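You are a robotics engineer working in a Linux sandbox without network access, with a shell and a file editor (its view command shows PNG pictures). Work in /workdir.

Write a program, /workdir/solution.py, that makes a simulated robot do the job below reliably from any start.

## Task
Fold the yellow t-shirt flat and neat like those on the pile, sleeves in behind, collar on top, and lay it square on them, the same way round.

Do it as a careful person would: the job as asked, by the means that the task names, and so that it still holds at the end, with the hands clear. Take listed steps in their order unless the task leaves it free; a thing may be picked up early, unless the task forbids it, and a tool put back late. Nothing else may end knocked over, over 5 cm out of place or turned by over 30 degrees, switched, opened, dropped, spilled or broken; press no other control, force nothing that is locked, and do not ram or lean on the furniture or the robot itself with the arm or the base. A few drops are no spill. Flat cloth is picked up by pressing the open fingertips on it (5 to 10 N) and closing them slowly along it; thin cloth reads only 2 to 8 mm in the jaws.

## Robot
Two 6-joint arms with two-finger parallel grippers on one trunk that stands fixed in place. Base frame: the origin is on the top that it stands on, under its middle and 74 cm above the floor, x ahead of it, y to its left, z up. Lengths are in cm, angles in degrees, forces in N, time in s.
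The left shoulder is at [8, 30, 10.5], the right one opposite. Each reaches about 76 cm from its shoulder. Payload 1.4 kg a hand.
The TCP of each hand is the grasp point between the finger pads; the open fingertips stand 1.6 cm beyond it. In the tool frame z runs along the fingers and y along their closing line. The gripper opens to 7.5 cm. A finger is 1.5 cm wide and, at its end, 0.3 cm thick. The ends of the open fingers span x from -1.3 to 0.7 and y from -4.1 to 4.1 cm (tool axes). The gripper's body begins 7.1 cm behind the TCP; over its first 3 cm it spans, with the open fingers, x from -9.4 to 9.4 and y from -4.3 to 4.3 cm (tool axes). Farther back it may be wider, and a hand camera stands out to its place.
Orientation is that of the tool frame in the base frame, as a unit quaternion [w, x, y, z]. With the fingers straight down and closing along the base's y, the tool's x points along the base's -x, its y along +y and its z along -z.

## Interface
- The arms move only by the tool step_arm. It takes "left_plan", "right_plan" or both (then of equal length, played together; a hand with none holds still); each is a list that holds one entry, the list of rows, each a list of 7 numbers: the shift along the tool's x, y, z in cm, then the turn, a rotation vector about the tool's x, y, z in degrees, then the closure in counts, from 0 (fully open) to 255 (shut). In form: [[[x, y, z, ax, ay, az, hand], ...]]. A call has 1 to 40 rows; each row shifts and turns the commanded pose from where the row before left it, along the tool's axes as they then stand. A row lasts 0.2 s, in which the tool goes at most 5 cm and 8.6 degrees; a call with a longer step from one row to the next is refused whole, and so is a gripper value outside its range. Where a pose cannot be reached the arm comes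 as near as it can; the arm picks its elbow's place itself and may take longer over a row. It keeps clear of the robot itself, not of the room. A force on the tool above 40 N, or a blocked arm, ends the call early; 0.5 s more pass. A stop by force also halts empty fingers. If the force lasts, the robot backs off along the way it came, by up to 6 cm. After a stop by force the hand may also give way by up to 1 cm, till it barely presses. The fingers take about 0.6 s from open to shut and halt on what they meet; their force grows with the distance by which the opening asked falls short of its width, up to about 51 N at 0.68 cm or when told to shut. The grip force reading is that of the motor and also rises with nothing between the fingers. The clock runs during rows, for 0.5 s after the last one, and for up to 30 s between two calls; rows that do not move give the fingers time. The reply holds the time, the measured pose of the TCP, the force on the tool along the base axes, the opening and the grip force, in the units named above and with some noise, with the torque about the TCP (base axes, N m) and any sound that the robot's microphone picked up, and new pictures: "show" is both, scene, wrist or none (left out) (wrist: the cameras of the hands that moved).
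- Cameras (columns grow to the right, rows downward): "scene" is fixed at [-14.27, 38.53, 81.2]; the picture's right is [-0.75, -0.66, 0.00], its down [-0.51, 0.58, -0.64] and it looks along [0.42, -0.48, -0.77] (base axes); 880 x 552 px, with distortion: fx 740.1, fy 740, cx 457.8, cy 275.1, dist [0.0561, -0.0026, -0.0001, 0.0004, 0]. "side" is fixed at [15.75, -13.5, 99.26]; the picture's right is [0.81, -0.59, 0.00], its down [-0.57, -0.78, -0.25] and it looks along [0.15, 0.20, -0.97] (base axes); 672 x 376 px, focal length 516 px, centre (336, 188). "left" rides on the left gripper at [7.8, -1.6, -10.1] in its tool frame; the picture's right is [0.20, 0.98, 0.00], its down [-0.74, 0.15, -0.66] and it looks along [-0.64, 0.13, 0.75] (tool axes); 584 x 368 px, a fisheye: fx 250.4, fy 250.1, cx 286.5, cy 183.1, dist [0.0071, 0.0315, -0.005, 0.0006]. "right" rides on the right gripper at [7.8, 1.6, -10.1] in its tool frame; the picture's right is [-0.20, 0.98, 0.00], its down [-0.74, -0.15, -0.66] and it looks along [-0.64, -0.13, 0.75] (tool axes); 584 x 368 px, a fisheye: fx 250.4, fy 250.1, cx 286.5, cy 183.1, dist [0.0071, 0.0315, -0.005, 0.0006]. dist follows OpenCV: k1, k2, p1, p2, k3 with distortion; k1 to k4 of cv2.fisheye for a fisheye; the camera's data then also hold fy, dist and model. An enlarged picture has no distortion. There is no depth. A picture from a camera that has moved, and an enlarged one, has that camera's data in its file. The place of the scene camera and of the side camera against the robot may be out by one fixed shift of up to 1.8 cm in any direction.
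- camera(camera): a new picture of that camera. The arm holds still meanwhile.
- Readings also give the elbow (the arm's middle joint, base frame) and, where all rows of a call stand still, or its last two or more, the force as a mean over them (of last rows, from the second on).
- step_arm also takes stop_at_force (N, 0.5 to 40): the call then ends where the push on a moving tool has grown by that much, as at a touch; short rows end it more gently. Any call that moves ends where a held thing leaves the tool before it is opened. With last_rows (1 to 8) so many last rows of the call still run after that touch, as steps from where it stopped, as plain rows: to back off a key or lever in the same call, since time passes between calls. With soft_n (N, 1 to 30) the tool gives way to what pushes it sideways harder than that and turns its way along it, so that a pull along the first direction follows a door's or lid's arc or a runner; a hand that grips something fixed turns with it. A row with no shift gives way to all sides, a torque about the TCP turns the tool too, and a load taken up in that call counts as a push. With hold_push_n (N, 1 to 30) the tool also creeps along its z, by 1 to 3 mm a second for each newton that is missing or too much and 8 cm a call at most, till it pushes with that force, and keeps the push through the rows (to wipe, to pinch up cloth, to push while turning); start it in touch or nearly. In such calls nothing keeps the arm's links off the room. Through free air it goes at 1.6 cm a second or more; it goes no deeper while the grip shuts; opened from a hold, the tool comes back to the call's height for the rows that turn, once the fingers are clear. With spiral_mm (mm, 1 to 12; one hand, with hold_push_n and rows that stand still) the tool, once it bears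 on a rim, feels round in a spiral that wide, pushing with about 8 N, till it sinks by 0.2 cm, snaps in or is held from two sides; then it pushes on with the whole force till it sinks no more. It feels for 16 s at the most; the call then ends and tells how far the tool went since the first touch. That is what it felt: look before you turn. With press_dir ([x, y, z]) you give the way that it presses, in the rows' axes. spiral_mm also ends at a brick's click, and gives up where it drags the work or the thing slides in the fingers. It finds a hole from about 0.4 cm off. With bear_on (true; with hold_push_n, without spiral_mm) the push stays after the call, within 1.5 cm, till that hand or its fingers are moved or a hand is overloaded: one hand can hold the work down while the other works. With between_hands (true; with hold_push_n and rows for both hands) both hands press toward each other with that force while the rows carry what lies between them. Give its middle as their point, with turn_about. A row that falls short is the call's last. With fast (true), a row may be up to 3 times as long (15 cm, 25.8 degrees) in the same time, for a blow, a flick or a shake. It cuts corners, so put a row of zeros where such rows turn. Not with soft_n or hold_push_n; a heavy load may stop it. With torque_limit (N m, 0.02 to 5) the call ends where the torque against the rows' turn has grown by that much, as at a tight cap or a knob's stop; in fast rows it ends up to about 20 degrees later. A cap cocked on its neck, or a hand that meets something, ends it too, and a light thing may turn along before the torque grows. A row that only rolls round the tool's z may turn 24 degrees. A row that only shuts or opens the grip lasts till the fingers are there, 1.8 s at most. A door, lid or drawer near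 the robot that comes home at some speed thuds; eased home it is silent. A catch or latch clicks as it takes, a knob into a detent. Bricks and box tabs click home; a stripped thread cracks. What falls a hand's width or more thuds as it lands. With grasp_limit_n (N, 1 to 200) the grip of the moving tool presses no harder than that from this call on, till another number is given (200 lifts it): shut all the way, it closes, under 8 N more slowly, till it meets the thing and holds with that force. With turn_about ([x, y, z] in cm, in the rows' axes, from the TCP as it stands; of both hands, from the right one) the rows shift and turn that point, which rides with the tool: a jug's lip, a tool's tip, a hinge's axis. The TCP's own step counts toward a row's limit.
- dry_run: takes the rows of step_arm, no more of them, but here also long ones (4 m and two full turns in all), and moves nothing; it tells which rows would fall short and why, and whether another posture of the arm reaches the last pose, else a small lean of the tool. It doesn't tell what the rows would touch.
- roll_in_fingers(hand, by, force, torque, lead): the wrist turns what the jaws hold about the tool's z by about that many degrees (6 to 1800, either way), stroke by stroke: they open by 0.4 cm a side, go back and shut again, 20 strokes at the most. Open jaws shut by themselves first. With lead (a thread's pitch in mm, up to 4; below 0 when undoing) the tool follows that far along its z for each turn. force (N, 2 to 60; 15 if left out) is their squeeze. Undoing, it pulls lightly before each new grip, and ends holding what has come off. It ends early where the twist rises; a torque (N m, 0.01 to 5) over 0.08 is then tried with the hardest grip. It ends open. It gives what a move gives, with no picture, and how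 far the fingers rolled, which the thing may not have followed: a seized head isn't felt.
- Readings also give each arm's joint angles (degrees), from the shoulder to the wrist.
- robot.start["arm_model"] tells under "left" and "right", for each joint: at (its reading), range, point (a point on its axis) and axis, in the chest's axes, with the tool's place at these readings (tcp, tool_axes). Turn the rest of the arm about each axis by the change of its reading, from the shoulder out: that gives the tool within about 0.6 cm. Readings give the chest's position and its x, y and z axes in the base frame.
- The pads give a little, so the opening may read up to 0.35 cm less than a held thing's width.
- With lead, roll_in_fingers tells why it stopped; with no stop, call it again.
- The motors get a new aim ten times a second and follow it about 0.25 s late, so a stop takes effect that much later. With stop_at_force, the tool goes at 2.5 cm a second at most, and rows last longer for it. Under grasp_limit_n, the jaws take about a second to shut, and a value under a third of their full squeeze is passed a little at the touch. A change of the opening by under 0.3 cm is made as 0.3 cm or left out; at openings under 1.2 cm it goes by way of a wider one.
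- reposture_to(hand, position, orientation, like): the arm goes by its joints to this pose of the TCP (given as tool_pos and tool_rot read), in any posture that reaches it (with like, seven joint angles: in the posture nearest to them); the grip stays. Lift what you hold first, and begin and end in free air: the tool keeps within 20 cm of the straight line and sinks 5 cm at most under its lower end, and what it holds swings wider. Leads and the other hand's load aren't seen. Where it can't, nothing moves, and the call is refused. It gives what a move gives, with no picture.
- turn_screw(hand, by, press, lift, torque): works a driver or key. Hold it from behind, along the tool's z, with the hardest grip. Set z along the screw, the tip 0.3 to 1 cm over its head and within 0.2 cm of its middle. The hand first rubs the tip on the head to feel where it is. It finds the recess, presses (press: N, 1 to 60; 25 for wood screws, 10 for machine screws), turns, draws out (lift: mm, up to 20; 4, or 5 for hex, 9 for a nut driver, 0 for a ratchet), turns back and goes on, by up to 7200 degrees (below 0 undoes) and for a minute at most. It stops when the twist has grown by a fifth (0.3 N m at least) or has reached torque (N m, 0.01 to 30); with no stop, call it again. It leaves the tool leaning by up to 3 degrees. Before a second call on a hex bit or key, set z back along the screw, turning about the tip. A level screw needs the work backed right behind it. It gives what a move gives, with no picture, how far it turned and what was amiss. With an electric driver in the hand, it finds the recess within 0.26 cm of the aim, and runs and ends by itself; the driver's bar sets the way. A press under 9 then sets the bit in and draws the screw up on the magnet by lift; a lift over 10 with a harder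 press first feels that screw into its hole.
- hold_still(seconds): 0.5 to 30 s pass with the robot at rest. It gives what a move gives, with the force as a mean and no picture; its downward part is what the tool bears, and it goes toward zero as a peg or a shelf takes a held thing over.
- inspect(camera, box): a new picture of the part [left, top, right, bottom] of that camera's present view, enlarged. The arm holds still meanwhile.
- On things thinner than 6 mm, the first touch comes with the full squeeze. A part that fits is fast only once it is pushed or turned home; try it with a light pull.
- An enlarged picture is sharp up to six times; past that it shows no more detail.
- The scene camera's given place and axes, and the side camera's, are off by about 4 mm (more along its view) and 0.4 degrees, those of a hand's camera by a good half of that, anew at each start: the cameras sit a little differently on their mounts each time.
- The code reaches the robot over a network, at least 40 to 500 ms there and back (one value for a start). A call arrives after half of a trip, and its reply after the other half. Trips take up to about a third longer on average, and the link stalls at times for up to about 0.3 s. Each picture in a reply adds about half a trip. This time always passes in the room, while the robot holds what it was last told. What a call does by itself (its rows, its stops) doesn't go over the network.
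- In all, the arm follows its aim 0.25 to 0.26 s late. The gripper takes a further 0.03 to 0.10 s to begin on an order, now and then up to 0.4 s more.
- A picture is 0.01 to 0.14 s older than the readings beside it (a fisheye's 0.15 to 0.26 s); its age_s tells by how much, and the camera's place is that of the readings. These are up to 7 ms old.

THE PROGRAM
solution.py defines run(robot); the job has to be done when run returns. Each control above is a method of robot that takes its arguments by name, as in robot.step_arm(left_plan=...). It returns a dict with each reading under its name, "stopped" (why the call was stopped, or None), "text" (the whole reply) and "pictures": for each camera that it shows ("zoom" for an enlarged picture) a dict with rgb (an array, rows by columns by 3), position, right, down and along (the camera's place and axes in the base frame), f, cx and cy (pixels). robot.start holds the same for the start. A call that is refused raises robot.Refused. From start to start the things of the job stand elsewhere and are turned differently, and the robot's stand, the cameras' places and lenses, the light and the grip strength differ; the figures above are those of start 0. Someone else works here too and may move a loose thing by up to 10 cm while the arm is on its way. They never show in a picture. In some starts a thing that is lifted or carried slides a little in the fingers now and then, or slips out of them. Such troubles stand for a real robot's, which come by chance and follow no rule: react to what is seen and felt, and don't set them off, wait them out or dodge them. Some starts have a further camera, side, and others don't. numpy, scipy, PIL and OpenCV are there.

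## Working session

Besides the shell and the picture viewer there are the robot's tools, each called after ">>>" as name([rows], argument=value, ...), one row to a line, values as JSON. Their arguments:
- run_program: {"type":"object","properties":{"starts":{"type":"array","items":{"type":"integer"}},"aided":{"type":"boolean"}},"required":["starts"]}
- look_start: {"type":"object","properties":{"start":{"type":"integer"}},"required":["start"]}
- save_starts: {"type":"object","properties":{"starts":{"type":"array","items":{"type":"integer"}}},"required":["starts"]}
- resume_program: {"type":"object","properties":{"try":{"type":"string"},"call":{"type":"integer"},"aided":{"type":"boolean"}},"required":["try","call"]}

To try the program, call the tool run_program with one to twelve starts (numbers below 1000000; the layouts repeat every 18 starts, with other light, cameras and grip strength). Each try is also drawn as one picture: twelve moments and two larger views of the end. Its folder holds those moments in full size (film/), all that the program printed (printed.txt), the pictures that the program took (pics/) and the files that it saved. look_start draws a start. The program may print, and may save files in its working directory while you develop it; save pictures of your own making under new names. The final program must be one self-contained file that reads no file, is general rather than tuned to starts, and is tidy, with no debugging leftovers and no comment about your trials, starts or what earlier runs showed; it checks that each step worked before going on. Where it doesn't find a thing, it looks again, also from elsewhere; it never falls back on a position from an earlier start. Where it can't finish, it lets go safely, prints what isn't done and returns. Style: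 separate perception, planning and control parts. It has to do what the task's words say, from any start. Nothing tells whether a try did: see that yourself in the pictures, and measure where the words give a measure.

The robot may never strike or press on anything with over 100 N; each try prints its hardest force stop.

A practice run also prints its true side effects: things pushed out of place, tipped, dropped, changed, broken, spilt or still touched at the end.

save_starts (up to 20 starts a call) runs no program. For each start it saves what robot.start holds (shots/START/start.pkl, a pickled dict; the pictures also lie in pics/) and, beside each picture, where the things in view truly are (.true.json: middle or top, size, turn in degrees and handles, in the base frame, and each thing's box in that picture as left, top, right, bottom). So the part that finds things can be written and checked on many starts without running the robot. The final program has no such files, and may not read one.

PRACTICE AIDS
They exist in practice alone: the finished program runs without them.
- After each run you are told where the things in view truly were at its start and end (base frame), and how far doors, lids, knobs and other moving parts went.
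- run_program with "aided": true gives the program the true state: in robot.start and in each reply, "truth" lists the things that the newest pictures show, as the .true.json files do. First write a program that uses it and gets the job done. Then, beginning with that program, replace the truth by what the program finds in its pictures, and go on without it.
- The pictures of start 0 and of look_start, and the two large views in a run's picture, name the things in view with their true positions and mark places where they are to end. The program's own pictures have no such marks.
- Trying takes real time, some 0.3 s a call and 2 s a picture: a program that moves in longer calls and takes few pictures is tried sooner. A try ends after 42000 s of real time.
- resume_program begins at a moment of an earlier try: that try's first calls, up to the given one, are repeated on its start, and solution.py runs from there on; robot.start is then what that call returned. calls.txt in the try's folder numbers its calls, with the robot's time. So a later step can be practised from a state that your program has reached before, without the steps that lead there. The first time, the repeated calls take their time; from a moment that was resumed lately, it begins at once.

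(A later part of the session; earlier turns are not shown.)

```bash
cd /workdir && sed -n 1,330p src/c_plan.py
```

```text
# ======================================================================================
# Planning
# ======================================================================================

ARM_SPACE_X = (-19.0, 54.5)
PACKET_LENGTH = 22.0  # The shirt is folded to this length; it grows a little as it is turned over.
SCOOP_DEPTH = 6.5
MOST_TURN = 90.0


@dataclass(frozen=True)
class Aim:
    """A hand's goal: fingertip place, turn about the vertical, lean of the fingers toward x and y, and opening."""
    pos: np.ndarray
    yaw: float = 0.0
    lean: tuple = (0.0, 0.0)
    gap: float = 0.0

    @staticmethod
    def of(vector):
        return Aim(vector[:3], vector[3], tuple(vector[4:6]), vector[6])

    def vector(self):
        return np.r_[self.pos, self.yaw, self.lean, self.gap]

    def to(self, pos=None, **changes):
        return replace(self, pos=np.array(self.pos if pos is None else pos, float), **changes)

    def raised(self, by, **changes):
        return self.to(self.pos + by * UP, **changes)

    def carried(self, pivot, place, turn):
        """The shut hand, moved along with a point of the table plane to a new place and turned about it."""
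        return Aim(place + at_height(turned(self.pos[:2] - pivot, turn), 0.0), self.yaw + turn, tuple(turned(self.lean, turn)))


@dataclass(frozen=True)
class Leg:
    """A stretch of motion to these aims; with swing it goes round the arms' feet instead of straight."""
    aims: dict
    speed: float = 45.0
    seconds: float = 0.2
    swing: bool = False


@dataclass(frozen=True)
class Grasp:
    """A pinch on the cloth: its middle, the direction of the closing line, and the opening to begin with."""
    point: np.ndarray
    closing: float
    gap: float


def leaning(lean):
    lean = np.radians(lean)
    axis = np.stack([lean[..., 1], -lean[..., 0], 0 * lean[..., 0]], -1)
    return Rotation.from_rotvec(axis.reshape(-1, 3)).as_matrix().reshape(axis.shape + (3,))


def orientation(yaws, leans):
    return leaning(leans) @ Rotation.from_rotvec(yaws[:, None] * UP, degrees=True).as_matrix() @ FINGERS_DOWN


def orient(chain, aims, tilts=np.arange(0.0, 150.0, 1.5)):
    """Tool orientations for aim vectors, tilted outward as far as the arm's reach demands; the tilt is inf if none will do."""
    rots = leaning(unit(aims[:, :2] - chain.foot)[:, None] * tilts[:, None]) @ orientation(aims[:, 3], aims[:, 4:6])[:, None]
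    slack = chain.slack(aims[:, None, :3], rots)
    best, rows = np.argmax(np.minimum(slack, 4.0), axis=1), np.arange(len(aims))
    return rots[rows, best], np.where(slack[rows, best] > 1, tilts[best], np.inf)


def aim_at(chain, pos, rot, gap):
    """The aim with this fingertip place and tool orientation."""
    lean = unit(rot[:2, 2]) * np.degrees(np.arccos(np.clip(-rot[2, 2], -1, 1)))
    yaw = angle_of((leaning(lean).T @ rot @ FINGERS_DOWN)[:2, 0])
    return Aim(pos, chain.bearing(pos) + wrapped(yaw - chain.bearing(pos)), tuple(lean), gap)


def between(chain, start, end, shares, swing):
    """Aim vectors at these shares of the way, which runs straight or, with swing, round the arm's foot."""
    aims = start + shares[:, None] * (end - start)
    if swing:
        ends = np.array([start[:2], end[:2]])
        radius = np.interp(shares, (0, 1), length(ends - chain.foot))
        aims[:, :2] = chain.foot + radius[:, None] * heading(np.interp(shares, (0, 1), chain.bearing(ends)))
    return aims


def nearer_hand(place):
    return "left" if place[1] > 0 else "right"


def off_the_foot(chain, place, radius):
    """The place, moved forward if need be to lie this far from the arm's foot."""
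    least = chain.foot[0] + np.sqrt(max(radius ** 2 - (place[1] - chain.foot[1]) ** 2, 0))
    return np.array([max(place[0], least), place[1], place[2]])


class Site:
    """The table top, the part of it where the fingers can work, and the lane between its side edge and the pile."""

    def __init__(self, edges, pile=None):
        self.pile, (self.front, right, left) = pile, edges
        x, y = GRID[..., 0], GRID[..., 1]
        self.table = (x < self.front) & (y > right) & (y < left)
        self.taken = pile.outside(GRID) < 3.0 if pile else np.zeros_like(self.table)
        stand = (length(GRID[..., None, :] - POSTS[:, :2]) < POSTS[:, 3] + 6.5).any(-1)
        self.free = grown(self.table & ~stand & ~self.taken, -0.75)
        others = y[self.taken & (x > PLATE_X[1])]
        self.lane = np.max(np.r_[others[others < 0] + 3, right, -32]), np.min(np.r_[others[others > 0] - 3, left, 32])
        self.far = min(self.front, 48.0)
        self.centre = np.array([self.far - 16, self.middle(46)])

    def middle(self, span):
        """The y nearest to straight ahead at which something this wide fits into the lane."""
        low, high = self.lane[0] + span / 2, self.lane[1] - span / 2
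        return np.clip(0, low, high) if low < high else (low + high) / 2

    def open_side(self):
        """The sign of y, in the pile's frame, on its side toward the middle of the table."""
        return 1 if self.pile.local(self.centre)[1] > 0 else -1

    def has_room(self, packet):
        """Whether a packet can lie so, with at most its corners beyond the table's edge."""
        rim = packet.place(packet.rim())
        return (self.pile.outside(rim).min() > 0.5 and rim[:, 0].max() < self.front + 4.5
                and (length(rim[:, None] - POSTS[:, :2]) > POSTS[:, 3] - 1.8).all() and packet.outside(POSTS).min() > 0)


class Postures:
    """Picks turns and leans of the hands that the arms can take without meeting the stand or each other."""

    def __init__(self, chains, site):
        self.chains, self.site = chains, site
        self.ease = dict.fromkeys(HANDS, 0.0)

    def _judge(self, hand, aims, tilts):
        """The cost of each aim vector (inf where it cannot be taken) and the arm's balls there."""
        chain = self.chains[hand]
        rots, tilt = orient(chain, aims, tilts)
        balls = chain.balls(aims[:, :3], rots)
        inside = (balls[..., 0] - chain.radii > ARM_SPACE_X[0]) & (balls[..., 0] + chain.radii < ARM_SPACE_X[1])
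        ground = 0.5 + (PILE_HEIGHT + 0.5) * on_grid(self.site.taken, np.nan_to_num(balls))
        inside[:, FINGER_BALLS:] &= (balls[..., 2] - chain.radii > ground)[:, FINGER_BALLS:]
        room, roll = chain.clearance(balls), abs(aims[:, 3] - chain.bearing(aims))
        cost = 0.3 * tilt + 6 * np.maximum(4 - room, 0) + 0.5 * np.maximum(roll - 95, 0)
        return np.where((room > 1.5) & (roll < 150) & inside.all(-1), cost, np.inf), balls

    def _gap(self, left, right):
        radii = self.chains["left"].radii
        return (length(left[..., :, None, :] - right[..., None, :, :]) - radii - radii[:, None]).min((-2, -1))

    def strains(self, hand, aims, exact=False):
        """The cost of each of these aims; with exact, no tilt for the sake of reach is allowed."""
        return self._judge(hand, np.array([aim.vector() for aim in aims]), np.arange(0.0, 1 if exact else 61, 3))[0]

    def strain(self, hand, aims, exact=False):
        return self.strains(hand, aims, exact).max()

    def facing(self, hand, place, yaw):
        """This yaw, give or take full turns, as the wrist takes it at that place."""
        bearing = self.chains[hand].bearing(place)
        return bearing + wrapped(yaw - bearing)

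    def pressing(self, hand, aim):
        """The aim, so far under the surface that the soft arm presses on it with a few newtons."""
        return aim.raised(self.ease[hand] - min(0.35 + (length(aim.pos[:2] - self.chains[hand].foot) / 35) ** 2, 2.0))

    def splayed(self, aims):
        """The cost and the aims of two hands, leant toward each other just so far that their bodies keep clear."""
        extra = grid_of(*2 * [np.arange(-12, 43, 6)])
        line = unit(aims["left"].pos - aims["right"].pos)[:2]
        cost, rows, balls = 0.2 * abs(extra).sum(1), {}, []
        for hand, lean in zip(HANDS, extra.T):
            rows[hand] = np.tile(aims[hand].vector(), (len(extra), 1))
            rows[hand][:, 4:6] -= SIDE[hand] * lean[:, None] * line
            strain, shape = self._judge(hand, rows[hand], np.arange(0.0, 50, 3))
            cost = cost + strain
            balls.append(shape)
        cost = np.where(self._gap(*balls) > 2.5, cost, np.inf)
        best = np.argmin(np.minimum(cost, 1e3 + abs(extra).sum(1)))
        return cost[best], {hand: Aim.of(rows[hand][best]) for hand in HANDS}

    def _ways(self, hand, start, end):
        """The best few ways by one stop between two aim vectors: their costs, stops, and the arm's balls along them."""
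        chain, shares, stops, detours = self.chains[hand], np.arange(1, 7) / 6, [], []
        for travelled, rolled, wider in itertools.product((0.5, 0.15, 0.85), (0.5, 0.0, 1.0), (0, 5, -5, 10, -10)):
            stop = between(chain, start, end, np.array([travelled]), True)[0]
            stop[:2] += wider * unit(stop[:2] - chain.foot)
            stop[2] = max(stop[2], min(max(start[2], end[2]), 13.0))
            stop[3:6] = start[3:6] + rolled * (end - start)[3:6]
            stops.append(stop)
            detours.append(abs(wider) + 10 * abs(travelled - 0.5) + 10 * abs(rolled - 0.5))
        aims = np.array([[between(chain, start, stop, shares, True), between(chain, stop, end, shares, True)] for stop in stops])
        strain, balls = self._judge(hand, aims.reshape(-1, len(start)), np.arange(0.0, 120, 6))
        cost = np.minimum(strain, 150).reshape(len(stops), -1).sum(1) / 3 + detours
        order = np.argsort(cost)[:14]
        return cost[order], np.array(stops)[order], balls.reshape(len(stops), -1, *balls.shape[1:])[order]

    def route(self, starts, ends):
        """Two legs through free air from the aims of both hands to the new aims of one or both."""
        costs, stops, balls = zip(*(self._ways(hand, starts[hand].vector(), ends.get(hand, starts[hand]).vector()) for hand in HANDS))
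        crowding = np.nan_to_num(np.maximum(2.5 - self._gap(balls[0][:, None], balls[1]), 0)).sum(-1)
        picks = np.unravel_index(np.argmin(costs[0][:, None] + costs[1] + 20 * crowding), crowding.shape)
        middle = {hand: Aim.of(rows[i]) for hand, rows, i in zip(HANDS, stops, picks) if hand in ends}
        return [Leg(middle, 60, swing=True), Leg(ends, 60, swing=True)]

    def _shortlist(self, hand, aims, cost, tilts):
        strain, balls = self._judge(hand, aims, tilts)
        cost = cost + strain
        order = np.argsort(cost)[:min(150, np.isfinite(cost).sum())]
        return aims[order], cost[order], balls[order]

    def _cheapest(self, options, room=2.2):
        """The total cost and the aims of the best options that keep clear of each other; (inf, None) if there are none."""
        if any(len(cost) == 0 for _, cost, _ in options.values()):
            return np.inf, None
        picks = dict.fromkeys(options, 0)
        if len(options) == 2:
            (_, left_cost, left), (_, right_cost, right) = (options[hand] for hand in HANDS)
            best = np.inf
            for i in range(len(left)):
                if left_cost[i] + right_cost[0] >= best:
                    break
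                clear = np.flatnonzero(self._gap(left[i], right) > room)
                if len(clear) and left_cost[i] + right_cost[clear[0]] < best:
                    best, picks = left_cost[i] + right_cost[clear[0]], {"left": i, "right": clear[0]}
            if best == np.inf:
                return np.inf, None
        return (sum(options[hand][1][i] for hand, i in picks.items()),
                {hand: Aim.of(options[hand][0][i]) for hand, i in picks.items()})

    def for_pinch(self, grasps, turn=0.0, twist_cost=1.0):
        """Aims with both fingertips level on the table, leaving the wrists room to turn the cloth afterwards."""
        options = {}
        for hand, grasp in grasps.items():
            twist, lean = grid_of(np.arange(-180, 180, 10), np.arange(-45, 61, 7.5)).T
            yaw = self.facing(hand, grasp.point, grasp.closing - 90 + twist)
            aims = np.tile(Aim(at_height(grasp.point, 0.0), gap=grasp.gap).vector(), (len(yaw), 1))
            aims[:, 3], aims[:, 4:6] = yaw, heading(yaw) * lean[:, None]
            tips = [grasp.point + side * (grasp.gap / 2 + 0.3) * heading(yaw + 90) for side in (1, -1)]
            cost = twist_cost * abs(wrapped(twist, 180)) + 0.5 * abs(lean) + sum(60 * ~on_grid(self.site.table, tip) for tip in tips)
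            cost = np.where(on_grid(self.site.taken, tips).any(0), np.inf, cost)
            cost = cost + 0.1 * abs(yaw + turn + 20 * SIDE[hand])
            options[hand] = self._shortlist(hand, aims, cost, np.zeros(1))
        return self._cheapest(options, 5.0)

    def share(self, grasps):
        """Gives one or two grasps to the hands that take them best. Returns their aims, or None."""
        results = []
        for hands in (HANDS, HANDS[::-1]):
            given = dict(zip(hands, grasps))
            turn = wrapped(90 - angle_of(given["left"].point - given["right"].point)) if len(given) == 2 else 0.0
            cost, aims = self.for_pinch(given, turn) if abs(turn) < 115 else (np.inf, None)
            results.append((cost + 0.5 * abs(turn) - 0.3 * sum(SIDE[h] * g.point[1] for h, g in given.items()), aims))
        return min(results, key=lambda result: result[0])[1]

    def near(self, wishes):
        """The free aims nearest to these; a place too near the stand is moved forward."""
        for forward in range(0, 12, 2):
            options = {}
            for hand, wish in wishes.items():
                change = grid_of(np.arange(-135, 136, 15), *2 * [np.arange(-30, 31, 15)])
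                aims = np.tile(wish.vector(), (len(change), 1))
                aims[:, :3] = off_the_foot(self.chains[hand], wish.pos, 11.0 if wish.pos[2] < 5 else 14.0) + [forward, 0, 0]
                aims[:, 3:6] += change
                cost = abs(change[:, 0]) + 1.2 * length(change[:, 1:])
                options[hand] = self._shortlist(hand, aims, cost, np.arange(0.0, 150.0, 6.0))
            aims = self._cheapest(options)[1]
            if aims:
                return aims
        return wishes

    def abreast(self, span, spare, yaws, x, z):
        """Both hands at this x and z, so far apart across the table, and with so much to spare in the lane."""
        middle = self.site.middle(span + spare)
        return self.near({hand: Aim(np.array([x, middle + SIDE[hand] * span / 2, z]), yaws[hand]) for hand in HANDS})

    def lookout(self, cameras, slab):
        """The aim from which the nearer hand's camera (a view in the tool's frame) best shows this slab from above."""
        hand = nearer_hand(slab.middle())
        camera = cameras[hand]
        poses = grid_of(self.chains[hand].bearing(slab.middle()) + np.arange(-105, 106, 15), *2 * [np.arange(-45, 46, 15)])
        rots = orientation(poses[:, 0], poses[:, 1:])
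        offsets = grid_of(*2 * [np.arange(-12, 13, 4)])
        tips = at_height(slab.middle() + offsets[:, None], 39.0) - rots @ camera.pos
        rim = at_height(slab.place(FOLDED.middle + 1.4 * (FOLDED.points[::4] - FOLDED.middle)), PILE_HEIGHT + 1)
        shown = sampled(camera.clear, camera.project((rim - tips[..., None, :]) @ rots).reshape(len(offsets), -1, 2))
        cost = 150 * (1 - shown.reshape(tips.shape[:2] + (-1,)).mean(-1)) + length(offsets)[:, None]
        offset, pose = np.unravel_index(np.argsort(cost, axis=None)[:8000], cost.shape)
        aims = np.c_[tips[offset, pose], poses[pose], np.zeros(len(pose))]
        return self._cheapest({hand: self._shortlist(hand, aims, cost[offset, pose], np.zeros(1))})[1] or self.near({hand: Aim.of(aims[0])})

    def close_look(self, slab, rim_height):
        """An aim low over a folded shirt, where errors of the arm's readings shift its camera and its fingertips alike."""
        hand, side = nearer_hand(self.site.pile.middle()), self.site.open_side()
        place = slab.middle() + 4.0 * heading(self.site.pile.angle + 90 * side)
        yaw = self.facing(hand, place, self.site.pile.angle - 90 * side)
        return self.near({hand: Aim(at_height(place, rim_height + 6.4), yaw, tuple(-10 * heading(yaw)))})


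def edge_grasp(point, inward, depth):
    """A pinch across the rim, with the inner finger this far on the cloth."""
    gap = min(depth + 2.0, FULL_GAP)
    return Grasp(point + (depth - gap / 2) * inward, angle_of(inward), gap)


def usable_corners(outline, site):
    index, angle, inward = outline.corners()
    index = index[on_grid(site.free, outline.rim[index] + 1.5 * inward[index])]
    return outline.rim[index], inward[index], angle[index]


def corner_grasps(outline, site, released, depth, rng):
    """Choices of one or two pinches on an unrecognised shirt, best first, given where the hands last let go of it.

    What hung lowest lies farthest from there, and is a true corner of the shirt."""
    points, inward, angle = usable_corners(outline, site)
    merit = rng.normal(0, 0.5, len(points)) - 0.04 * angle
    picks = []
    if len(points) and len(released) == 2:
        height = abs((points - released[0]) @ turned(unit(released[0] - released[1]), 90))
        apex = np.argmax(height + merit)
        ends = [np.argmax(merit - length(points - place)) for place in released]
        ends.sort(key=lambda i: rng.normal(0, 2) - length(points[i] - points[apex]))
        picks = [[apex, end] for end in ends if height[apex] > 9 and length(points[apex] - points[end]) > 22]
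        merit += height
    elif len(points) and len(released) == 1:
        far = np.argmax(length(points - released[0]) + merit)
```

```bash
cd /workdir && sed -n 331,640p src/c_plan.py
```

```text
        near = np.argmax(length(points - points[far]) + merit)
        picks = [[far, near]] if length(points[far] - points[near]) > 38 else []
        merit += length(points - released[0])
    else:
        merit += 0.3 * np.minimum(points[:, 0], 24)
        depth += 1.0
    choices = [[edge_grasp(points[i], inward[i], depth) for i in pick] for pick in picks + list(np.argsort(-merit)[:, None])]
    cells = GRID[grown(outline.mask, -1.5) & site.free]
    if len(cells):
        choices.append([Grasp(cells[np.argmin(length(cells - site.centre))], 90.0, FULL_GAP)])
    return choices


def fold_line(side):
    """The shoulder end and the hem end of a side fold, in the pattern."""
    return np.array([[3.3, side * 10.9], [SHIRT_LENGTH, side * 10.9]])


def open_fold_line(outline, match, site):
    """Both ends of a side fold's line on the table, if the shirt lies open around them; else None."""
    best, line = 0.0, None
    for side in (1, -1):
        landmarks = np.array([NECK, HEM]) * [1, side]
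        shifts = [local_shift(outline, match, length(OPEN.points - mark) < 8, 1.6) for mark in landmarks]
        ends = match.place(fold_line(side) + shifts)
        gaps, nearest = cKDTree(outline.rim).query(ends)
        ends = outline.rim[nearest]
        fits = [match.fit[length(OPEN.points - mark) < 8].mean() for mark in landmarks]
        merit = min(fits) + match.fit[side * OPEN.points[:, 1] > FOLDED_WIDTH / 2].mean()
        if min(fits) > 0.45 and gaps.max() < 1.0 and merit > 1.2 and ends[:, 0].mean() > best and on_grid(site.free, ends).all():
            best, line = ends[:, 0].mean(), ends
    return line


def line_grasps(ends):
    """Pinches that gather the cloth into a ridge along the line between two rim points."""
    along = unit(ends[1] - ends[0])
    return [Grasp(end + inset * along, angle_of(along) + 90, 4.2) for end, inset in zip(ends, (2.2, -1.6))]


def side_grasps(outline, match, site, depth):
    """Choices of pinches at the top and the bottom of one side of a recognised shirt, best first."""
    places, inward = match.place(OPEN.points), -turned(OPEN.normals, match.angle)
    seam = OPEN.points[:, 0] < SHIRT_LENGTH - 0.1
    lying = (ndimage.uniform_filter1d(match.fit, 3, mode="wrap") > 0.55) & seam & (abs(OPEN.points[:, 1]) > NECK[1])
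    points, inward, local = places[lying], inward[lying], OPEN.points[lying]
    doubt = np.zeros(len(points))
    tips, tip_inward, _ = usable_corners(outline, site)
    if len(tips):
        gap, nearest = OPEN.tree.query(match.local(tips))
        points, inward = np.r_[points, tips], np.r_[inward, tip_inward]
        local, doubt = np.r_[local, OPEN.points[nearest]], np.r_[doubt, np.where(gap < 5, gap, np.inf)]
    doubt += np.where(on_grid(site.free, points + inward), 0.4 * np.maximum(24 - points[:, 0], 0), np.inf)
    choices = []
    for side in (1, -1) if len(points) else ():
        wanted = np.array([fold_line(side)[0], [SHIRT_LENGTH - 1.5, side * HEM[1]]])
        cost = length(local - wanted[:, None]) + doubt
        top, bottom = cost.argmin(1)
        if cost[0, top] < 23 and cost[1, bottom] < 14:
            choices.append((cost[0, top] + cost[1, bottom], [edge_grasp(points[i], inward[i], depth) for i in (top, bottom)]))
    return [grasps for _, grasps in sorted(choices, key=lambda choice: choice[0])]


def shoulder_grasps(outline, match, site, depth):
    """Pinches on the rim nearest to where the far shoulder and hem corner belong, whether or not they lie flat."""
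    free = np.flatnonzero(on_grid(site.free, outline.rim - outline.normals) & outline.sure)
    wanted = match.place(np.array([(6.0, 16.0), HEM]) * [1, far_side(match)])
    picks = free[length(outline.rim[free] - wanted[:, None]).argmin(1)] if len(free) else []
    return [[edge_grasp(outline.rim[i], -outline.normals[i], depth) for i in picks]] if len(picks) else []


def far_side(frame):
    """The sign of y, in a shirt's frame, on the side away from the robot."""
    return 1 if wrapped(frame.angle) < 0 else -1


def plan_fetch(postures, outline, pile):
    """A pinch on a shirt that lies on or beside the pile, or None."""
    depth, beside = depth_of(outline.mask), pile.outside(GRID)
    cost = np.where((depth > 1) & (abs(beside) > 2) & postures.site.table, 0.1 * length(GRID - postures.site.centre) - np.minimum(depth, 5), np.inf)
    while cost.min() < np.inf:
        cell = np.unravel_index(np.argmin(cost), cost.shape)
        point = at_height(GRID[cell], (PILE_HEIGHT + 0.5) * (beside[cell] < 0))
        options = [(hand, Aim(point, postures.facing(hand, point, pile.angle + quarter), gap=6.0)) for hand in HANDS for quarter in (0, 90, 180, 270)
                   if (pile.outside(point[:2] + np.outer([3, -3], heading(pile.angle + quarter + 90))) * np.sign(beside[cell])).min() > 1]
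        strains = [postures.strain(hand, [aim], exact=True) for hand, aim in options]
        if min(strains, default=np.inf) < np.inf:
            return dict([options[np.argmin(strains)]])
        cost[length(GRID - point[:2]) < 4] = np.inf
    return None


def plan_shove(postures, packet, goal):
    """A hand's aims before and after it slides the packet toward a goal by pressing on it; or None.

    The fingers press where the friction under the shirt has its line of action, so that the cloth keeps its shape."""
    depth, middle = -packet.outside(GRID), packet.middle()
    cells, inner = GRID[depth > 0], GRID[depth > min(8.0, depth.max() - 0.5)]
    turn = np.clip(wrapped(goal.angle - packet.angle), -MOST_TURN, MOST_TURN)
    moved = Frame(goal.middle(), turn)
    slip = unit(moved.place(cells - middle) - cells)
    pull, moment = slip.mean(0), (turned(cells - middle, 90) * slip).sum(1).mean()
    point = inner[np.argmin(length(inner - middle - turned(pull, -90) * moment / (pull @ pull + 0.1)))]
    start, end = at_height(point, 0.6), at_height(moved.place(point - middle), 0.6)
    options = [(hand, Aim(start, yaw, gap=FULL_GAP), Aim(end, yaw + 1.08 * turn, gap=FULL_GAP))
               for hand in HANDS for yaw in postures.chains[hand].bearing(start) + np.arange(-105, 106, 15)]
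    costs = [postures.strain(hand, aims, exact=True) + 0.3 * length(start[:2] - postures.chains[hand].foot)
             + 0.1 * abs(wrapped(aims[0].yaw - packet.angle, 180)) for hand, *aims in options]
    hand, *aims = options[np.argmin(costs)]
    return [{hand: aim} for aim in aims] if min(costs) < np.inf else None


def plan_slide(postures, frame, goal, lead):
    """Both hands' aims before and after they slide the shirt at full length from one frame to another; or None.

    They press so far from its middle line, on the side that goes ahead, since cloth can be pulled but not pushed."""
    middle = np.array([SHIRT_LENGTH / 2, 0])
    side = np.sign(frame.local(goal.place(middle))[1])
    for reach in (13.5, 11.5, 9.5):
        spots = {hand: middle + [-far_side(frame) * SIDE[hand] * reach, side * lead] for hand in HANDS}
        costs, aims = zip(*(postures.splayed({hand: Aim(at_height(where.place(spot), 0.6), wrapped(where.angle + 90, 180), gap=FULL_GAP)
                                              for hand, spot in spots.items()}) for where in (frame, goal)))
        if max(costs) < 15:
            return aims
    return None


@dataclass
class Flip:
    """How both hands take an edge of the shirt and lay it over.

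    ends are the hands' last places in the shirt's frame, way is their direction on the table,
    and still marks the part of the rim that stays lying."""
    aims: dict
    ends: dict
    way: np.ndarray
    height: float
    slant: float
    still: np.ndarray

    def drag(self):
        """How far the inner fingers draw the shirt along as they close."""
        return -0.42 * np.mean([aim.gap for aim in self.aims.values()]) * self.way

    def course(self, postures, frame):
        """The cost and the stops of the hands' arcs over a shirt that lies in this frame.

        In the last two they open and brush on over the edge, so that it lies down flat."""
        runs = {hand: frame.place(self.ends[hand]) - aim.pos[:2] for hand, aim in self.aims.items()}
        costs, stops = zip(*(postures.splayed({
            hand: Aim(at_height(aim.pos[:2] + share * runs[hand] + beyond * self.way, self.height + rise * min(length(runs[hand]), 21.0)),
                      aim.yaw, tuple(aim.lean - leant * self.slant * self.way), 2.5 * (beyond > 0)) for hand, aim in self.aims.items()})
            for share, beyond, rise, leant in ((0.25, 0, 0.29, 0), (0.57, 0, 0.36, 0.2), (0.83, 0, 0.23, 0.6), (1, 0, 0, 1), (1, 1, 0.01, 0.8), (1, 6, 0, 0))))
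        return sum(costs), stops


def near_side_flaw(outline, match):
    """The worst fault of the near side's fold, as a multiple of what is allowed."""
    (top, bottom), bulge = folded_edge(outline, match, -far_side(match))
    log("NOTE near", top.round(1), bottom.round(1), bulge.round(1))  # dev
    return max(abs(top - FOLDED_WIDTH / 2) / 1.6, abs(bottom - FOLDED_WIDTH / 2) / 2.0, abs(top - bottom) / 2.5, bulge / 1.3)


def far_side_flaw(match):
    """How much of the rim that should lie open is out of place, as a multiple of what is allowed."""
    return (1 - match.fit[far_side(match) * OPEN.points[:, 1] > -6].mean()) / 0.25


def place_for_side_flip(match, site):
    """Where the shirt has to lie for the fingers to find room on the table at its far sleeve; None if they do as it is."""
    side, limit = far_side(match), min(site.front, 50.0) - 1.3
    tip = np.array(SLEEVE_TIP) * [1, side]
    if match.place(tip)[0] < limit:
        return None
    angle = -side * 86.0
    return Frame(np.array([limit - 1.2 - turned(tip, angle)[0], site.middle(40) - 2 * side - turned(OPEN.middle, angle)[1]]), angle)


def side_flip_grasps(outline, match):
    """Pinches across the tip of the far sleeve and the far side seam, at the hem."""
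    side = far_side(match)
    inward, local = -side * heading(match.angle + 90), match.local(outline.rim) * [1, side]
    unfit = 50 * (outline.normals @ inward > -0.5)
    corner = local[np.argmax(local @ [0.6, 0.8])]
    tip, seam = (outline.rim[np.argmin(length(local - wanted) + unfit)] for wanted in ((SLEEVE_TIP[0], 30.0), corner - (2.0, 0.0)))
    return [Grasp(tip + 1.3 * inward, angle_of(inward), 4.6), edge_grasp(seam, inward, 3.0)]


def plan_side_flip(postures, outline, match):
    """The flip of the far side about a line that runs parallel to the near fold, or None."""
    side, aims = far_side(match), postures.share(side_flip_grasps(outline, match))
    if aims is None:
        return None
    ends, near = {}, folded_edge(outline, match, -side)[0]
    for hand, aim in aims.items():
        x, y = match.local(aim.pos) * [1, side]
        fold = FOLDED_WIDTH - np.interp(x, (0, SHIRT_LENGTH), near) + 0.5 * (near[0] - FOLDED_WIDTH / 2)
        ends[hand] = x, side * (2 * fold - y + aim.gap / 2)
    slant = np.clip(3 * (match.place(list(ends.values()))[:, 0].min() - 10), 0, 25)
    return Flip(aims, ends, -side * heading(match.angle + 90), 1.6, slant, side * match.local(outline.rim)[:, 1] < 6)


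def plan_hem_flip(postures, outline, strip):
    """The flip of a strip's hem onto its shoulders, or None where the two arms have no room for it."""
    side, way, depth = far_side(strip), -heading(strip.angle), 3.2
    across = {hand: -SIDE[hand] * (strip.width / 2 - 2.6) for hand in HANDS}
    grasps = {hand: edge_grasp(strip.place([strip.length + strip.skew * y / strip.width, y]), way, depth) for hand, y in across.items()}
    cost, aims = postures.splayed({hand: Aim(at_height(grasp.point, 0.0), wrapped(strip.angle + side * 90), gap=grasp.gap)
                                   for hand, grasp in grasps.items()})
    ends = {hand: (2 * PACKET_LENGTH - strip.length + depth + 1.8, y) for hand, y in across.items()}
    flip = Flip(aims, ends, way, 2.5, 0.0, strip.local(outline.rim)[:, 0] < 26)
    return flip if cost < 25 and flip.course(postures, Frame(strip.origin + flip.drag(), strip.angle))[0] < 135 else None


def place_for_hem_flip(postures, outline, strip):
    """Where the strip has to lie for that flip, or None."""
    sign = -far_side(strip)
    for dx, dy, turn in sorted(itertools.product((0, -2, 2), (0, -2, 2, 4, 6, 8), (0, -6, 8)), key=lambda d: length(np.array(d) * [1, 1, 0.3])):
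        goal = strip.moved([30 + dx, sign * (dy - 4)], sign * (110 + turn))
        if not postures.site.taken[goal.outside(GRID) < -1].any() and plan_hem_flip(postures, outline, goal):
            return goal
    return None


@dataclass
class Turnover:
    """How a hand takes the face-down packet beside the pile by its outer side and turns it over onto the pile like a page.

    way is the direction of that turn (the sign of y in the pile's frame) and roll tells which finger goes under the packet.
    The fingers point ahead by slant and toward its folded end by skew, and it lies by offset farther that way than the pile."""
    postures: Postures
    pile: Slab
    hand: str
    way: int
    roll: int
    slant: float
    skew: float
    offset: float

    def _aim(self, slab, x, y, z, slant, gap=0.0):
        """An aim at x along and y across from a slab's middle, with the fingers slanting ahead."""
        along, ahead = at_height(heading(slab.angle + np.array([0, 90 * self.way])), 0.0)
        (upright, forward), (square, aside) = heading(slant), heading(self.skew)
        fingers = aside * along + square * (forward * ahead - upright * UP)
        closing = self.roll * (upright * ahead + forward * UP)
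        return aim_at(self.postures.chains[self.hand], at_height(slab.middle(), z) + x * along + y * ahead,
                      np.stack([np.cross(closing, fingers), closing, fingers], -1), gap)

    def berth(self, packet):
        """Where the packet has to lie."""
        return packet.moved(self.pile.place([self.pile.length / 2 + self.offset, -self.way * ((self.pile.width + packet.width) / 2 + 1.6)]), self.pile.angle)

    def scoop(self, packet):
        """The aims with a fingertip on the table beside the packet, with that finger under it, and with the hand shut."""
        def aim(depth, z, gap):
            ahead, up = gap / 2 * heading(self.slant)
            x = (depth - SCOOP_DEPTH + 1.5) * np.tan(np.radians(self.skew))
            return self._aim(packet, x, depth + ahead - packet.width / 2, z + up, self.slant, gap)

        return [aim(-2.5, 0.0, FULL_GAP), aim(SCOOP_DEPTH, 0.0, FULL_GAP), aim(SCOOP_DEPTH, 2.0, 0.0)]

    def arc(self, packet, trim=(0.0, 0.0)):
        """The cost and the aims with which the hand stands the packet up, draws it along the pile's side, lays it over and draws off.

        The packet is to land by trim (in the pile's frame) from where it would otherwise."""
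        x, y = self.pile.local(self.scoop(packet)[-1].pos) * [1, self.way] - [self.pile.length / 2, 0]
        slide = self.pile.length / 2 + trim[0] - self.pile.local(packet.middle())[0]
        end, over = np.array([x + slide, packet.width / 2 - SCOOP_DEPTH + 1.0 + self.way * trim[1]]), np.clip(0.6 * slide, -3, 3)
        off = np.array([-np.tan(np.radians(self.skew)), 1.0])
        stops = [(x, y + 3, 6.0, 22), (x, y + 9, 9.8, 0), (x + slide / 2, -14.0, 10.1, 0), (end[0] + over, -13.0, 10.3, -5),
                 (end[0] + over / 2, -8.5, 10.8, -20), (end[0], -3.5, 9.8, -35), (*end - [0, 3], 7.5, -50), (*end, 5.8, -60),
                 (*end + 1.5 * off, 6.4, -60, 3.0), (*end + 9 * off, 6.6, -60, 3.0), (*end + 9 * off, 13.0, -30, 3.0)]
        changes, costs, aims = grid_of(np.arange(-20, 61, 5), np.arange(0, 5)), [], []
        for x, y, z, slant, *gap in stops:
            options = [self._aim(self.pile, x, y + ahead, z, slant + steeper, *gap) for steeper, ahead in changes]
            cost = self.postures.strains(self.hand, options, exact=z < 8) + abs(changes) @ [0.15, 3.0]
            costs.append(cost.min())
            aims.append(options[np.argmin(cost)])
        return np.mean(costs), aims

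    def cost(self, packet):
        berth = self.berth(packet)
        strain = self.postures.strain(self.hand, self.scoop(berth), exact=True) if self.postures.site.has_room(berth) else np.inf
        return 0.4 * strain + 45 - self.slant + 0.3 * abs(self.skew) + 4 * abs(self.offset)


def plan_turnover(postures, pile):
    """The best turnover of a packet of the pile's size, or None."""
    plans = [Turnover(postures, pile, nearer_hand(pile.middle()), -postures.site.open_side(), *choice)
             for choice in itertools.product((1, -1), (45, 40, 35, 30), range(-40, 41, 10), np.arange(-24, 25, 1.5))]
    costs = np.array([plan.cost(pile) for plan in plans])
    best = (plans[i] for i in np.argsort(costs)[:min(60, np.isfinite(costs).sum())])
    return next((plan for plan in best if plan.arc(plan.berth(pile))[0] < 15), None)


def next_berth(site, packet, goal):
    """The goal, if the packet can be slid straight there; else the nearest placing on the way to it."""
    turn = wrapped(goal.angle - packet.angle)

    def open_way(start, end):
        return all(site.has_room(packet.moved(start.middle() + share * (end.middle() - start.middle()), start.angle + share * wrapped(end.angle - start.angle)))
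                   for share in np.linspace(0.2, 1, 7))

    shifts = sorted(grid_of(*2 * [np.arange(-30, 31, 3)]), key=length)
    stops = (packet.moved(goal.middle() + shift, packet.angle + np.clip(turn, -MOST_TURN, MOST_TURN)) for shift in shifts if length(shift) >= min(abs(turn) // 30 * 3, 9))
    return next((stop for stop in stops if site.has_room(stop) and open_way(packet, stop)), goal)
```

```bash
cd /workdir && sed -n 1,290p src/d_control.py
```

```text
# ======================================================================================
# Control
# ======================================================================================

ROW_SECONDS = 0.2


class Interrupted(Exception):
    """A motion ended early or a grip failed; the step has to be planned anew."""


class FellShort(Interrupted):
    """An arm could not follow its rows all the way."""


class Unfinished(Exception):
    """The job cannot be finished."""


class Arms:
    """Turns legs into rows for step_arm and keeps track of what was commanded."""

    def __init__(self, robot):
        self.robot, self.reading = robot, robot.start
        chest = np.array(robot.start["chest position"])
        self.chains = {hand: Chain(hand, robot.start["arm_model"][hand], chest) for hand in HANDS}
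        self.sent, self.aim = {}, {}
        for hand in HANDS:
            self.adopt(hand)

    def rot(self, hand):
        return matrix_of(self.reading[hand + "_tool_rot"])

    def tip(self, hand):
        return self.reading[hand + "_tool_pos"] + self.rot(hand) @ TIP_IN_TOOL

    def width(self, hand):
        return self.reading[hand + "_width"]

    def holds(self, hand):
        return self.aim[hand].gap == 0 and 0.08 < self.width(hand) < 3.5

    def balls(self):
        return np.concatenate([np.c_[chain.balls(self.tip(hand), self.rot(hand)), chain.radii]
                               for hand, chain in self.chains.items()])

    def adopt(self, hand):
        """Takes the measured pose as the commanded one, as the robot does after a stop."""
        self.sent[hand] = np.array(self.reading[hand + "_tool_pos"]), self.rot(hand)
        self.aim[hand] = aim_at(self.chains[hand], self.tip(hand), self.rot(hand), self.width(hand) if self.width(hand) > 2.5 else 0.0)

    def _between(self, hand, leg, shares):
        return between(self.chains[hand], self.aim[hand].vector(), leg.aims.get(hand, self.aim[hand]).vector(), shares, leg.swing)

    def _row(self, hand, aim, rot):
        pos, before = self.sent[hand]
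        spin = Rotation.from_matrix(before.T @ rot).as_rotvec(degrees=True)
        spin *= min(1.0, 25.0 / max(length(spin), 1e-9))
        rot = before @ Rotation.from_rotvec(spin, degrees=True).as_matrix()
        self.sent[hand] = aim[:3] - rot @ TIP_IN_TOOL, rot
        shift = before.T @ (self.sent[hand][0] - pos)
        return [round(float(v), 4) for v in (*shift, *spin)] + [int(np.clip(round(255 * (1 - aim[6] / FULL_GAP)), 0, 255))]

    def _rows(self, leg, hands):
        probe = np.linspace(0, 1, 17)
        rows_needed = np.full(len(probe) - 1, leg.seconds / ROW_SECONDS / (len(probe) - 1))
        for hand in hands:
            aims = self._between(hand, leg, probe)
            rots = Rotation.from_matrix(orient(self.chains[hand], aims)[0])
            spin = np.degrees((rots[:-1].inv() * rots[1:]).magnitude()) / 20
            travel = length(np.diff(aims[:, :3], axis=0)) / (leg.speed * ROW_SECONDS)
            rows_needed = np.maximum(rows_needed, np.maximum(spin, travel))
        total = np.r_[0, np.cumsum(rows_needed)]
        shares = np.interp(np.linspace(0, total[-1], int(np.ceil(total[-1] - 1e-6)) + 1)[1:], total, probe)
        rows = {}
        for hand in hands:
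            aims = self._between(hand, leg, shares)
            rows[hand] = [self._row(hand, aim, rot) for aim, rot in zip(aims, orient(self.chains[hand], aims)[0])]
            self.aim[hand] = leg.aims.get(hand, self.aim[hand])
        return rows

    def move(self, *legs):
        hands = [hand for hand in HANDS if any(hand in leg.aims for leg in legs)]
        parts = [self._rows(leg, hands) for leg in legs]
        rows = {hand: [row for part in parts for row in part[hand]] for hand in hands}
        for first in range(0, len(rows[hands[0]]), 40):
            plans = {hand + "_plan": [rows[hand][first:first + 40]] for hand in hands}
            steps = np.array(list(plans.values()))
            fast = bool(length(steps[..., :3]).max() > 4.95 or length(steps[..., 3:6]).max() > 8.5)
            t0, s0 = time.time(), self.reading["time"]  # dev
            try:
                self.reading = self.robot.step_arm(fast=fast, **plans)
            except self.robot.Refused as refusal:
                self.reading = {**self.reading, "stopped": f"refused: {refusal}"}
            log(f"t={self.reading['time']} rows {steps.shape[2]} sim {self.reading['time']-s0:.1f} real {time.time()-t0:.0f}", self.reading["stopped"] or "", *[l for l in self.reading["text"].split("\n") if not l.startswith(("left_", "right_", "chest", "time")) and "joints allow" not in l])  # dev
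            for h in hands: log("   ", h, "aim", self.aim[h].vector(), "err", self.tip(h) - self.aim[h].pos, "w", self.width(h), "F", self.reading[h + "_wrist_force"])  # dev
            log_truth(self.reading)  # dev
            if self.reading["stopped"] or "out of reach" in self.reading["text"]:
                for hand in hands:
                    self.adopt(hand)
                raise Interrupted(self.reading["stopped"]) if self.reading["stopped"] else FellShort("a pose was out of reach")


class Eyes:
    """Takes pictures. Plan views come from the fixed cameras, the steepest first."""

    def __init__(self, robot, arms):
        self.robot, self.arms = robot, arms
        views = {name: View(picture) for name, picture in robot.start["pictures"].items() if name not in HANDS}
        self.shifts = {name: camera_shift(views[name]) for name in sorted(views, key=lambda name: views[name].axes[2, 2])}
        self.on_hands = {hand: self.view(hand).moved(arms.tip(hand), arms.rot(hand).T, 0.0) for hand in HANDS}

    def view(self, camera):
        reply = self.robot.camera(camera=camera)
        log_truth(reply); log_picture(camera, reply)  # dev
        view = View(reply["pictures"][camera], self.shifts.get(camera, 0.0))
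        if camera in HANDS:
            view.block(self.arms.tip(camera) + (SHUT_FINGERS - TIP_IN_TOOL) @ self.arms.rot(camera).T)
        return view

    def plan(self, z):
        return PlanView([self.view(camera) for camera in self.shifts], self.arms.balls(), z)


class Moves:
    """The motions that the job is made of."""

    def __init__(self, arms, eyes, postures):
        self.arms, self.eyes, self.postures = arms, eyes, postures
        self.released = []

    def _releasing(self, hands, drift=(0.0, 0.0)):
        """Legs that open the hands and raise them, drifting off the cloth and, if they are close together, apart."""
        line = (self.arms.aim["left"].pos - self.arms.aim["right"].pos)[:2]
        apart = 0.6 * unit(line) * (length(line) < 22)

        def shifted(times, up):
            return {hand: aim.to(aim.pos + times * at_height(drift + SIDE[hand] * apart, 0.6) + up * UP, gap=max(aim.gap, 3.5))
                    for hand, aim in self.arms.aim.items() if hand in hands}

        return [Leg(shifted(1, 0), seconds=0.4), Leg(shifted(2, 1)), Leg(self.postures.near(shifted(2, 6)), 30)]

    def travel(self, aims, before=(), after=()):
        """Takes the empty hands through free air to the aims, with other legs before and after; tries again where they fall short."""
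        for _ in range(3):
            starts = dict(self.arms.aim)
            for leg in before:
                starts.update(leg.aims)
            try:
                return self.arms.move(*before, *self.postures.route(starts, aims), *after)
            except FellShort:
                before = self._releasing(aims)
        raise Interrupted("a hand does not get where it should")

    def rest(self, hands=HANDS, before=(), place=(31.0, 42.0, 14.0)):
        """Takes the hands aside, out of the cameras' way."""
        aims = {hand: Aim(np.array(place) * [1, SIDE[hand], 1], SIDE[hand] * -10.0, gap=4.5) for hand in hands}
        if before or any(length(self.arms.aim[hand].vector() - aims[hand].vector()) > 0 for hand in hands):
            self.travel(aims, before)
        for hand in hands:
            if length(self.arms.tip(hand) - aims[hand].pos) > 2.2:
                log("TROUBLE resync", hand)  # dev
                self.arms.adopt(hand)
                self.travel({hand: aims[hand]})

    def look_from(self, aims):
        (hand,) = aims
        self.travel(aims, after=[Leg(aims, seconds=0.4)])
        return self.eyes.view(hand)

    def _check_grip(self, hands):
        if not all(self.arms.holds(hand) for hand in hands):
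            raise Interrupted("a hand holds no cloth")

    def _track(self, frame, outline, part, shift):
        """The shirt's frame as it lies now, judged by a part of its rim that should have moved by about this shift."""
        plan = self.eyes.plan(outline.z)
        if on_grid(grown(plan.seen, -1.5), outline.rim[part] + shift).sum() * RIM_STEP < 25:
            log("NOTE blind")  # dev
            return Frame(frame.origin + shift, frame.angle)
        now = find_shirt(plan, self.postures.site.table)
        found = now and follow(frame, outline, part, now, shift)
        keep(plan, now, text="track " + (f"{found.origin - frame.origin} {found.angle - frame.angle:.1f} for {shift}" if found else "lost"))  # dev
        if not found:
            raise Interrupted("the shirt has been moved")
        return found

    def _approach(self, aims, clear):
        """Brings the open hands just above the aims."""
        high = {hand: aim.raised(clear) for hand, aim in aims.items()}
        self.travel(self.postures.splayed(high)[1] if len(high) == 2 else high,
                    after=[Leg({hand: aim.raised(2.5) for hand, aim in aims.items()}, 25)])

    def _pinch(self, aims, clear=7.0):
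        """Presses the open fingertips on the cloth, closes them along it and lifts it a little."""
        self._approach(aims, clear)
        down = {hand: self.postures.pressing(hand, aim) for hand, aim in aims.items()}
        shut = {hand: aim.to(gap=0.0) for hand, aim in down.items()}
        try:
            self.arms.move(Leg(down, seconds=0.4), Leg(down), Leg(shut), Leg(shut),
                           Leg({hand: aim.raised(3.0, gap=0.0) for hand, aim in aims.items()}, seconds=0.4))
        except Interrupted as stop:
            for hand in aims:
                if hand in str(stop) and "force" in str(stop):
                    self.postures.ease[hand] = min(self.postures.ease[hand] + 0.4, 0.8)
            raise
        self._check_grip(aims)

    def _let_go(self, hands, drift=(0.0, 0.0)):
        self.released = [self.arms.aim[hand].pos[:2] for hand in hands]
        self.rest(hands, self._releasing(hands, drift))

    def drag_out(self, aims):
        """Lets the shirt hang from one hand and lays it down at full length."""
        self._pinch(aims, 12.0)
        (hand,) = aims
        side, chain, site = SIDE[hand], self.arms.chains[hand], self.postures.site

        def at(y, z):
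            place = np.array([site.centre[0] - 3, y, z])
            return {hand: Aim(place, chain.bearing(place))}

        start, end = np.clip([-side * 19, side * 23], site.lane[0] + 2, site.lane[1] - 2)
        self.arms.move(Leg(at(0.5 * aims[hand].pos[1], 35)), Leg(at(start, 57)), Leg(at(start, 50)), Leg(at(start, 57)),
                       Leg(at(end - side * 8, 18), 35), Leg(at(end, 3), 35))
        self._check_grip(aims)
        self._let_go(aims)

    def _stretch(self, aims, taut):
        """Takes the shirt in both hands, lifts it and, unless it lay taut between them, moves them apart until it pulls.

        Returns a function that gives the aims of the hands, so far apart, at any x and z."""
        self._pinch(aims)
        line = aims["left"].pos - aims["right"].pos
        yaws = {hand: aim.yaw + wrapped(90 - angle_of(line)) for hand, aim in aims.items()}
        lifted = {hand: aim.to(aim.pos + 12 * UP - SIDE[hand] * unit(line), gap=0.0) for hand, aim in aims.items()}
        span, spare = length(line) - 2, -3.0 if taut else 3.0
        legs = [Leg(self.postures.near(lifted)), Leg(self.postures.abreast(span, spare, yaws, 33, 41))]
        while True:
            span += 5
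            self.arms.move(*legs, Leg(self.postures.abreast(span, spare, yaws, 33, 41)))
            self._check_grip(HANDS)
            reached, legs = self.arms.tip("left")[1] - self.arms.tip("right")[1], []
            if span - reached > 3 or span > 54:
                return partial(self.postures.abreast, reached - 0.3 * (span - reached), spare, yaws)
            if taut:
                return partial(self.postures.abreast, span, spare, yaws)

    def spread(self, aims, end=15.5, taut=False):
        """Shakes the shirt out between both hands and draws it over the table's edge toward the robot, as far as this x."""
        hands_at = self._stretch(aims, taut)
        path = 2 * [(33, 33, 45), (33, 42, 45)] + [(52, 38, 35), (52, 31, 25), (30, 15, 30), (end + 4, 4, 25), (end, 1.5, 15)]
        self.arms.move(*(Leg(hands_at(x, z), speed) for x, z, speed in path))
        self._check_grip(HANDS)
        self._let_go(HANDS, (-0.8, 0.0))

    def flip(self, flip, outline, frame):
        """Takes an edge of the shirt in both hands and lays it over."""
        self._pinch(flip.aims)
        *arc, opened, beyond = flip.course(self.postures, self._track(frame, outline, flip.still, flip.drag()))[1]
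        self.arms.move(*(Leg(stop, 13) for stop in arc))
        self._check_grip(HANDS)
        self.rest(before=[Leg(opened, 10, 0.4), Leg(beyond, 10), Leg(self.postures.near({hand: aim.raised(7.0) for hand, aim in beyond.items()}), 30)])

    def shove(self, starts, ends):
        """Slides the shirt along by pressing the open fingertips of one or both hands on it."""
        self._approach({hand: aim.raised(3.5) for hand, aim in starts.items()}, 7.0)
        turn = max(abs(end.yaw - starts[hand].yaw) for hand, end in ends.items())
        self.arms.move(Leg(starts, seconds=1.0))
        goals = {hand: self.arms.tip(hand) + end.pos - starts[hand].pos for hand, end in ends.items()}
        self.arms.move(Leg(ends, 12, max(turn / 50, 0.6)))
        ends = {hand: end.to(end.pos + at_height(np.clip(goals[hand] - self.arms.tip(hand), -3, 3), 0.0)) for hand, end in ends.items()}
        self.arms.move(Leg(ends, 6, 0.4), *(Leg({hand: end.to(goals[hand] + up * UP) for hand, end in ends.items()}, 20) for up in (1.0, 7.0)))

    def _feel_for_table(self, hand, aim):
        """Lowers the hand by little steps, and returns how far above this aim it meets the table."""
        for up in np.arange(1.4, -2.0, -0.6):
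            self.arms.move(Leg({hand: aim.raised(up)}, 2.5))
            if self.arms.tip(hand)[2] - self.arms.aim[hand].pos[2] > 1.3:
                break
        return self.arms.tip(hand)[2] - aim.pos[2]

    def turn_over(self, turnover, packet, trim):
        """Takes the packet by all the layers of its outer side and turns it over onto the pile."""
        hand, (outside, inside, shut) = turnover.hand, turnover.scoop(packet)
        self.travel({hand: outside.raised(8.0)}, after=[Leg({hand: outside.raised(3.0)}, 12)])
        log("NOTE packet", [*packet.origin, packet.angle, packet.length, packet.width, turnover.way]); peek(self, hand, "before")  # dev
        up = self._feel_for_table(hand, outside) + 0.2
        log("NOTE z0", up)  # dev
```

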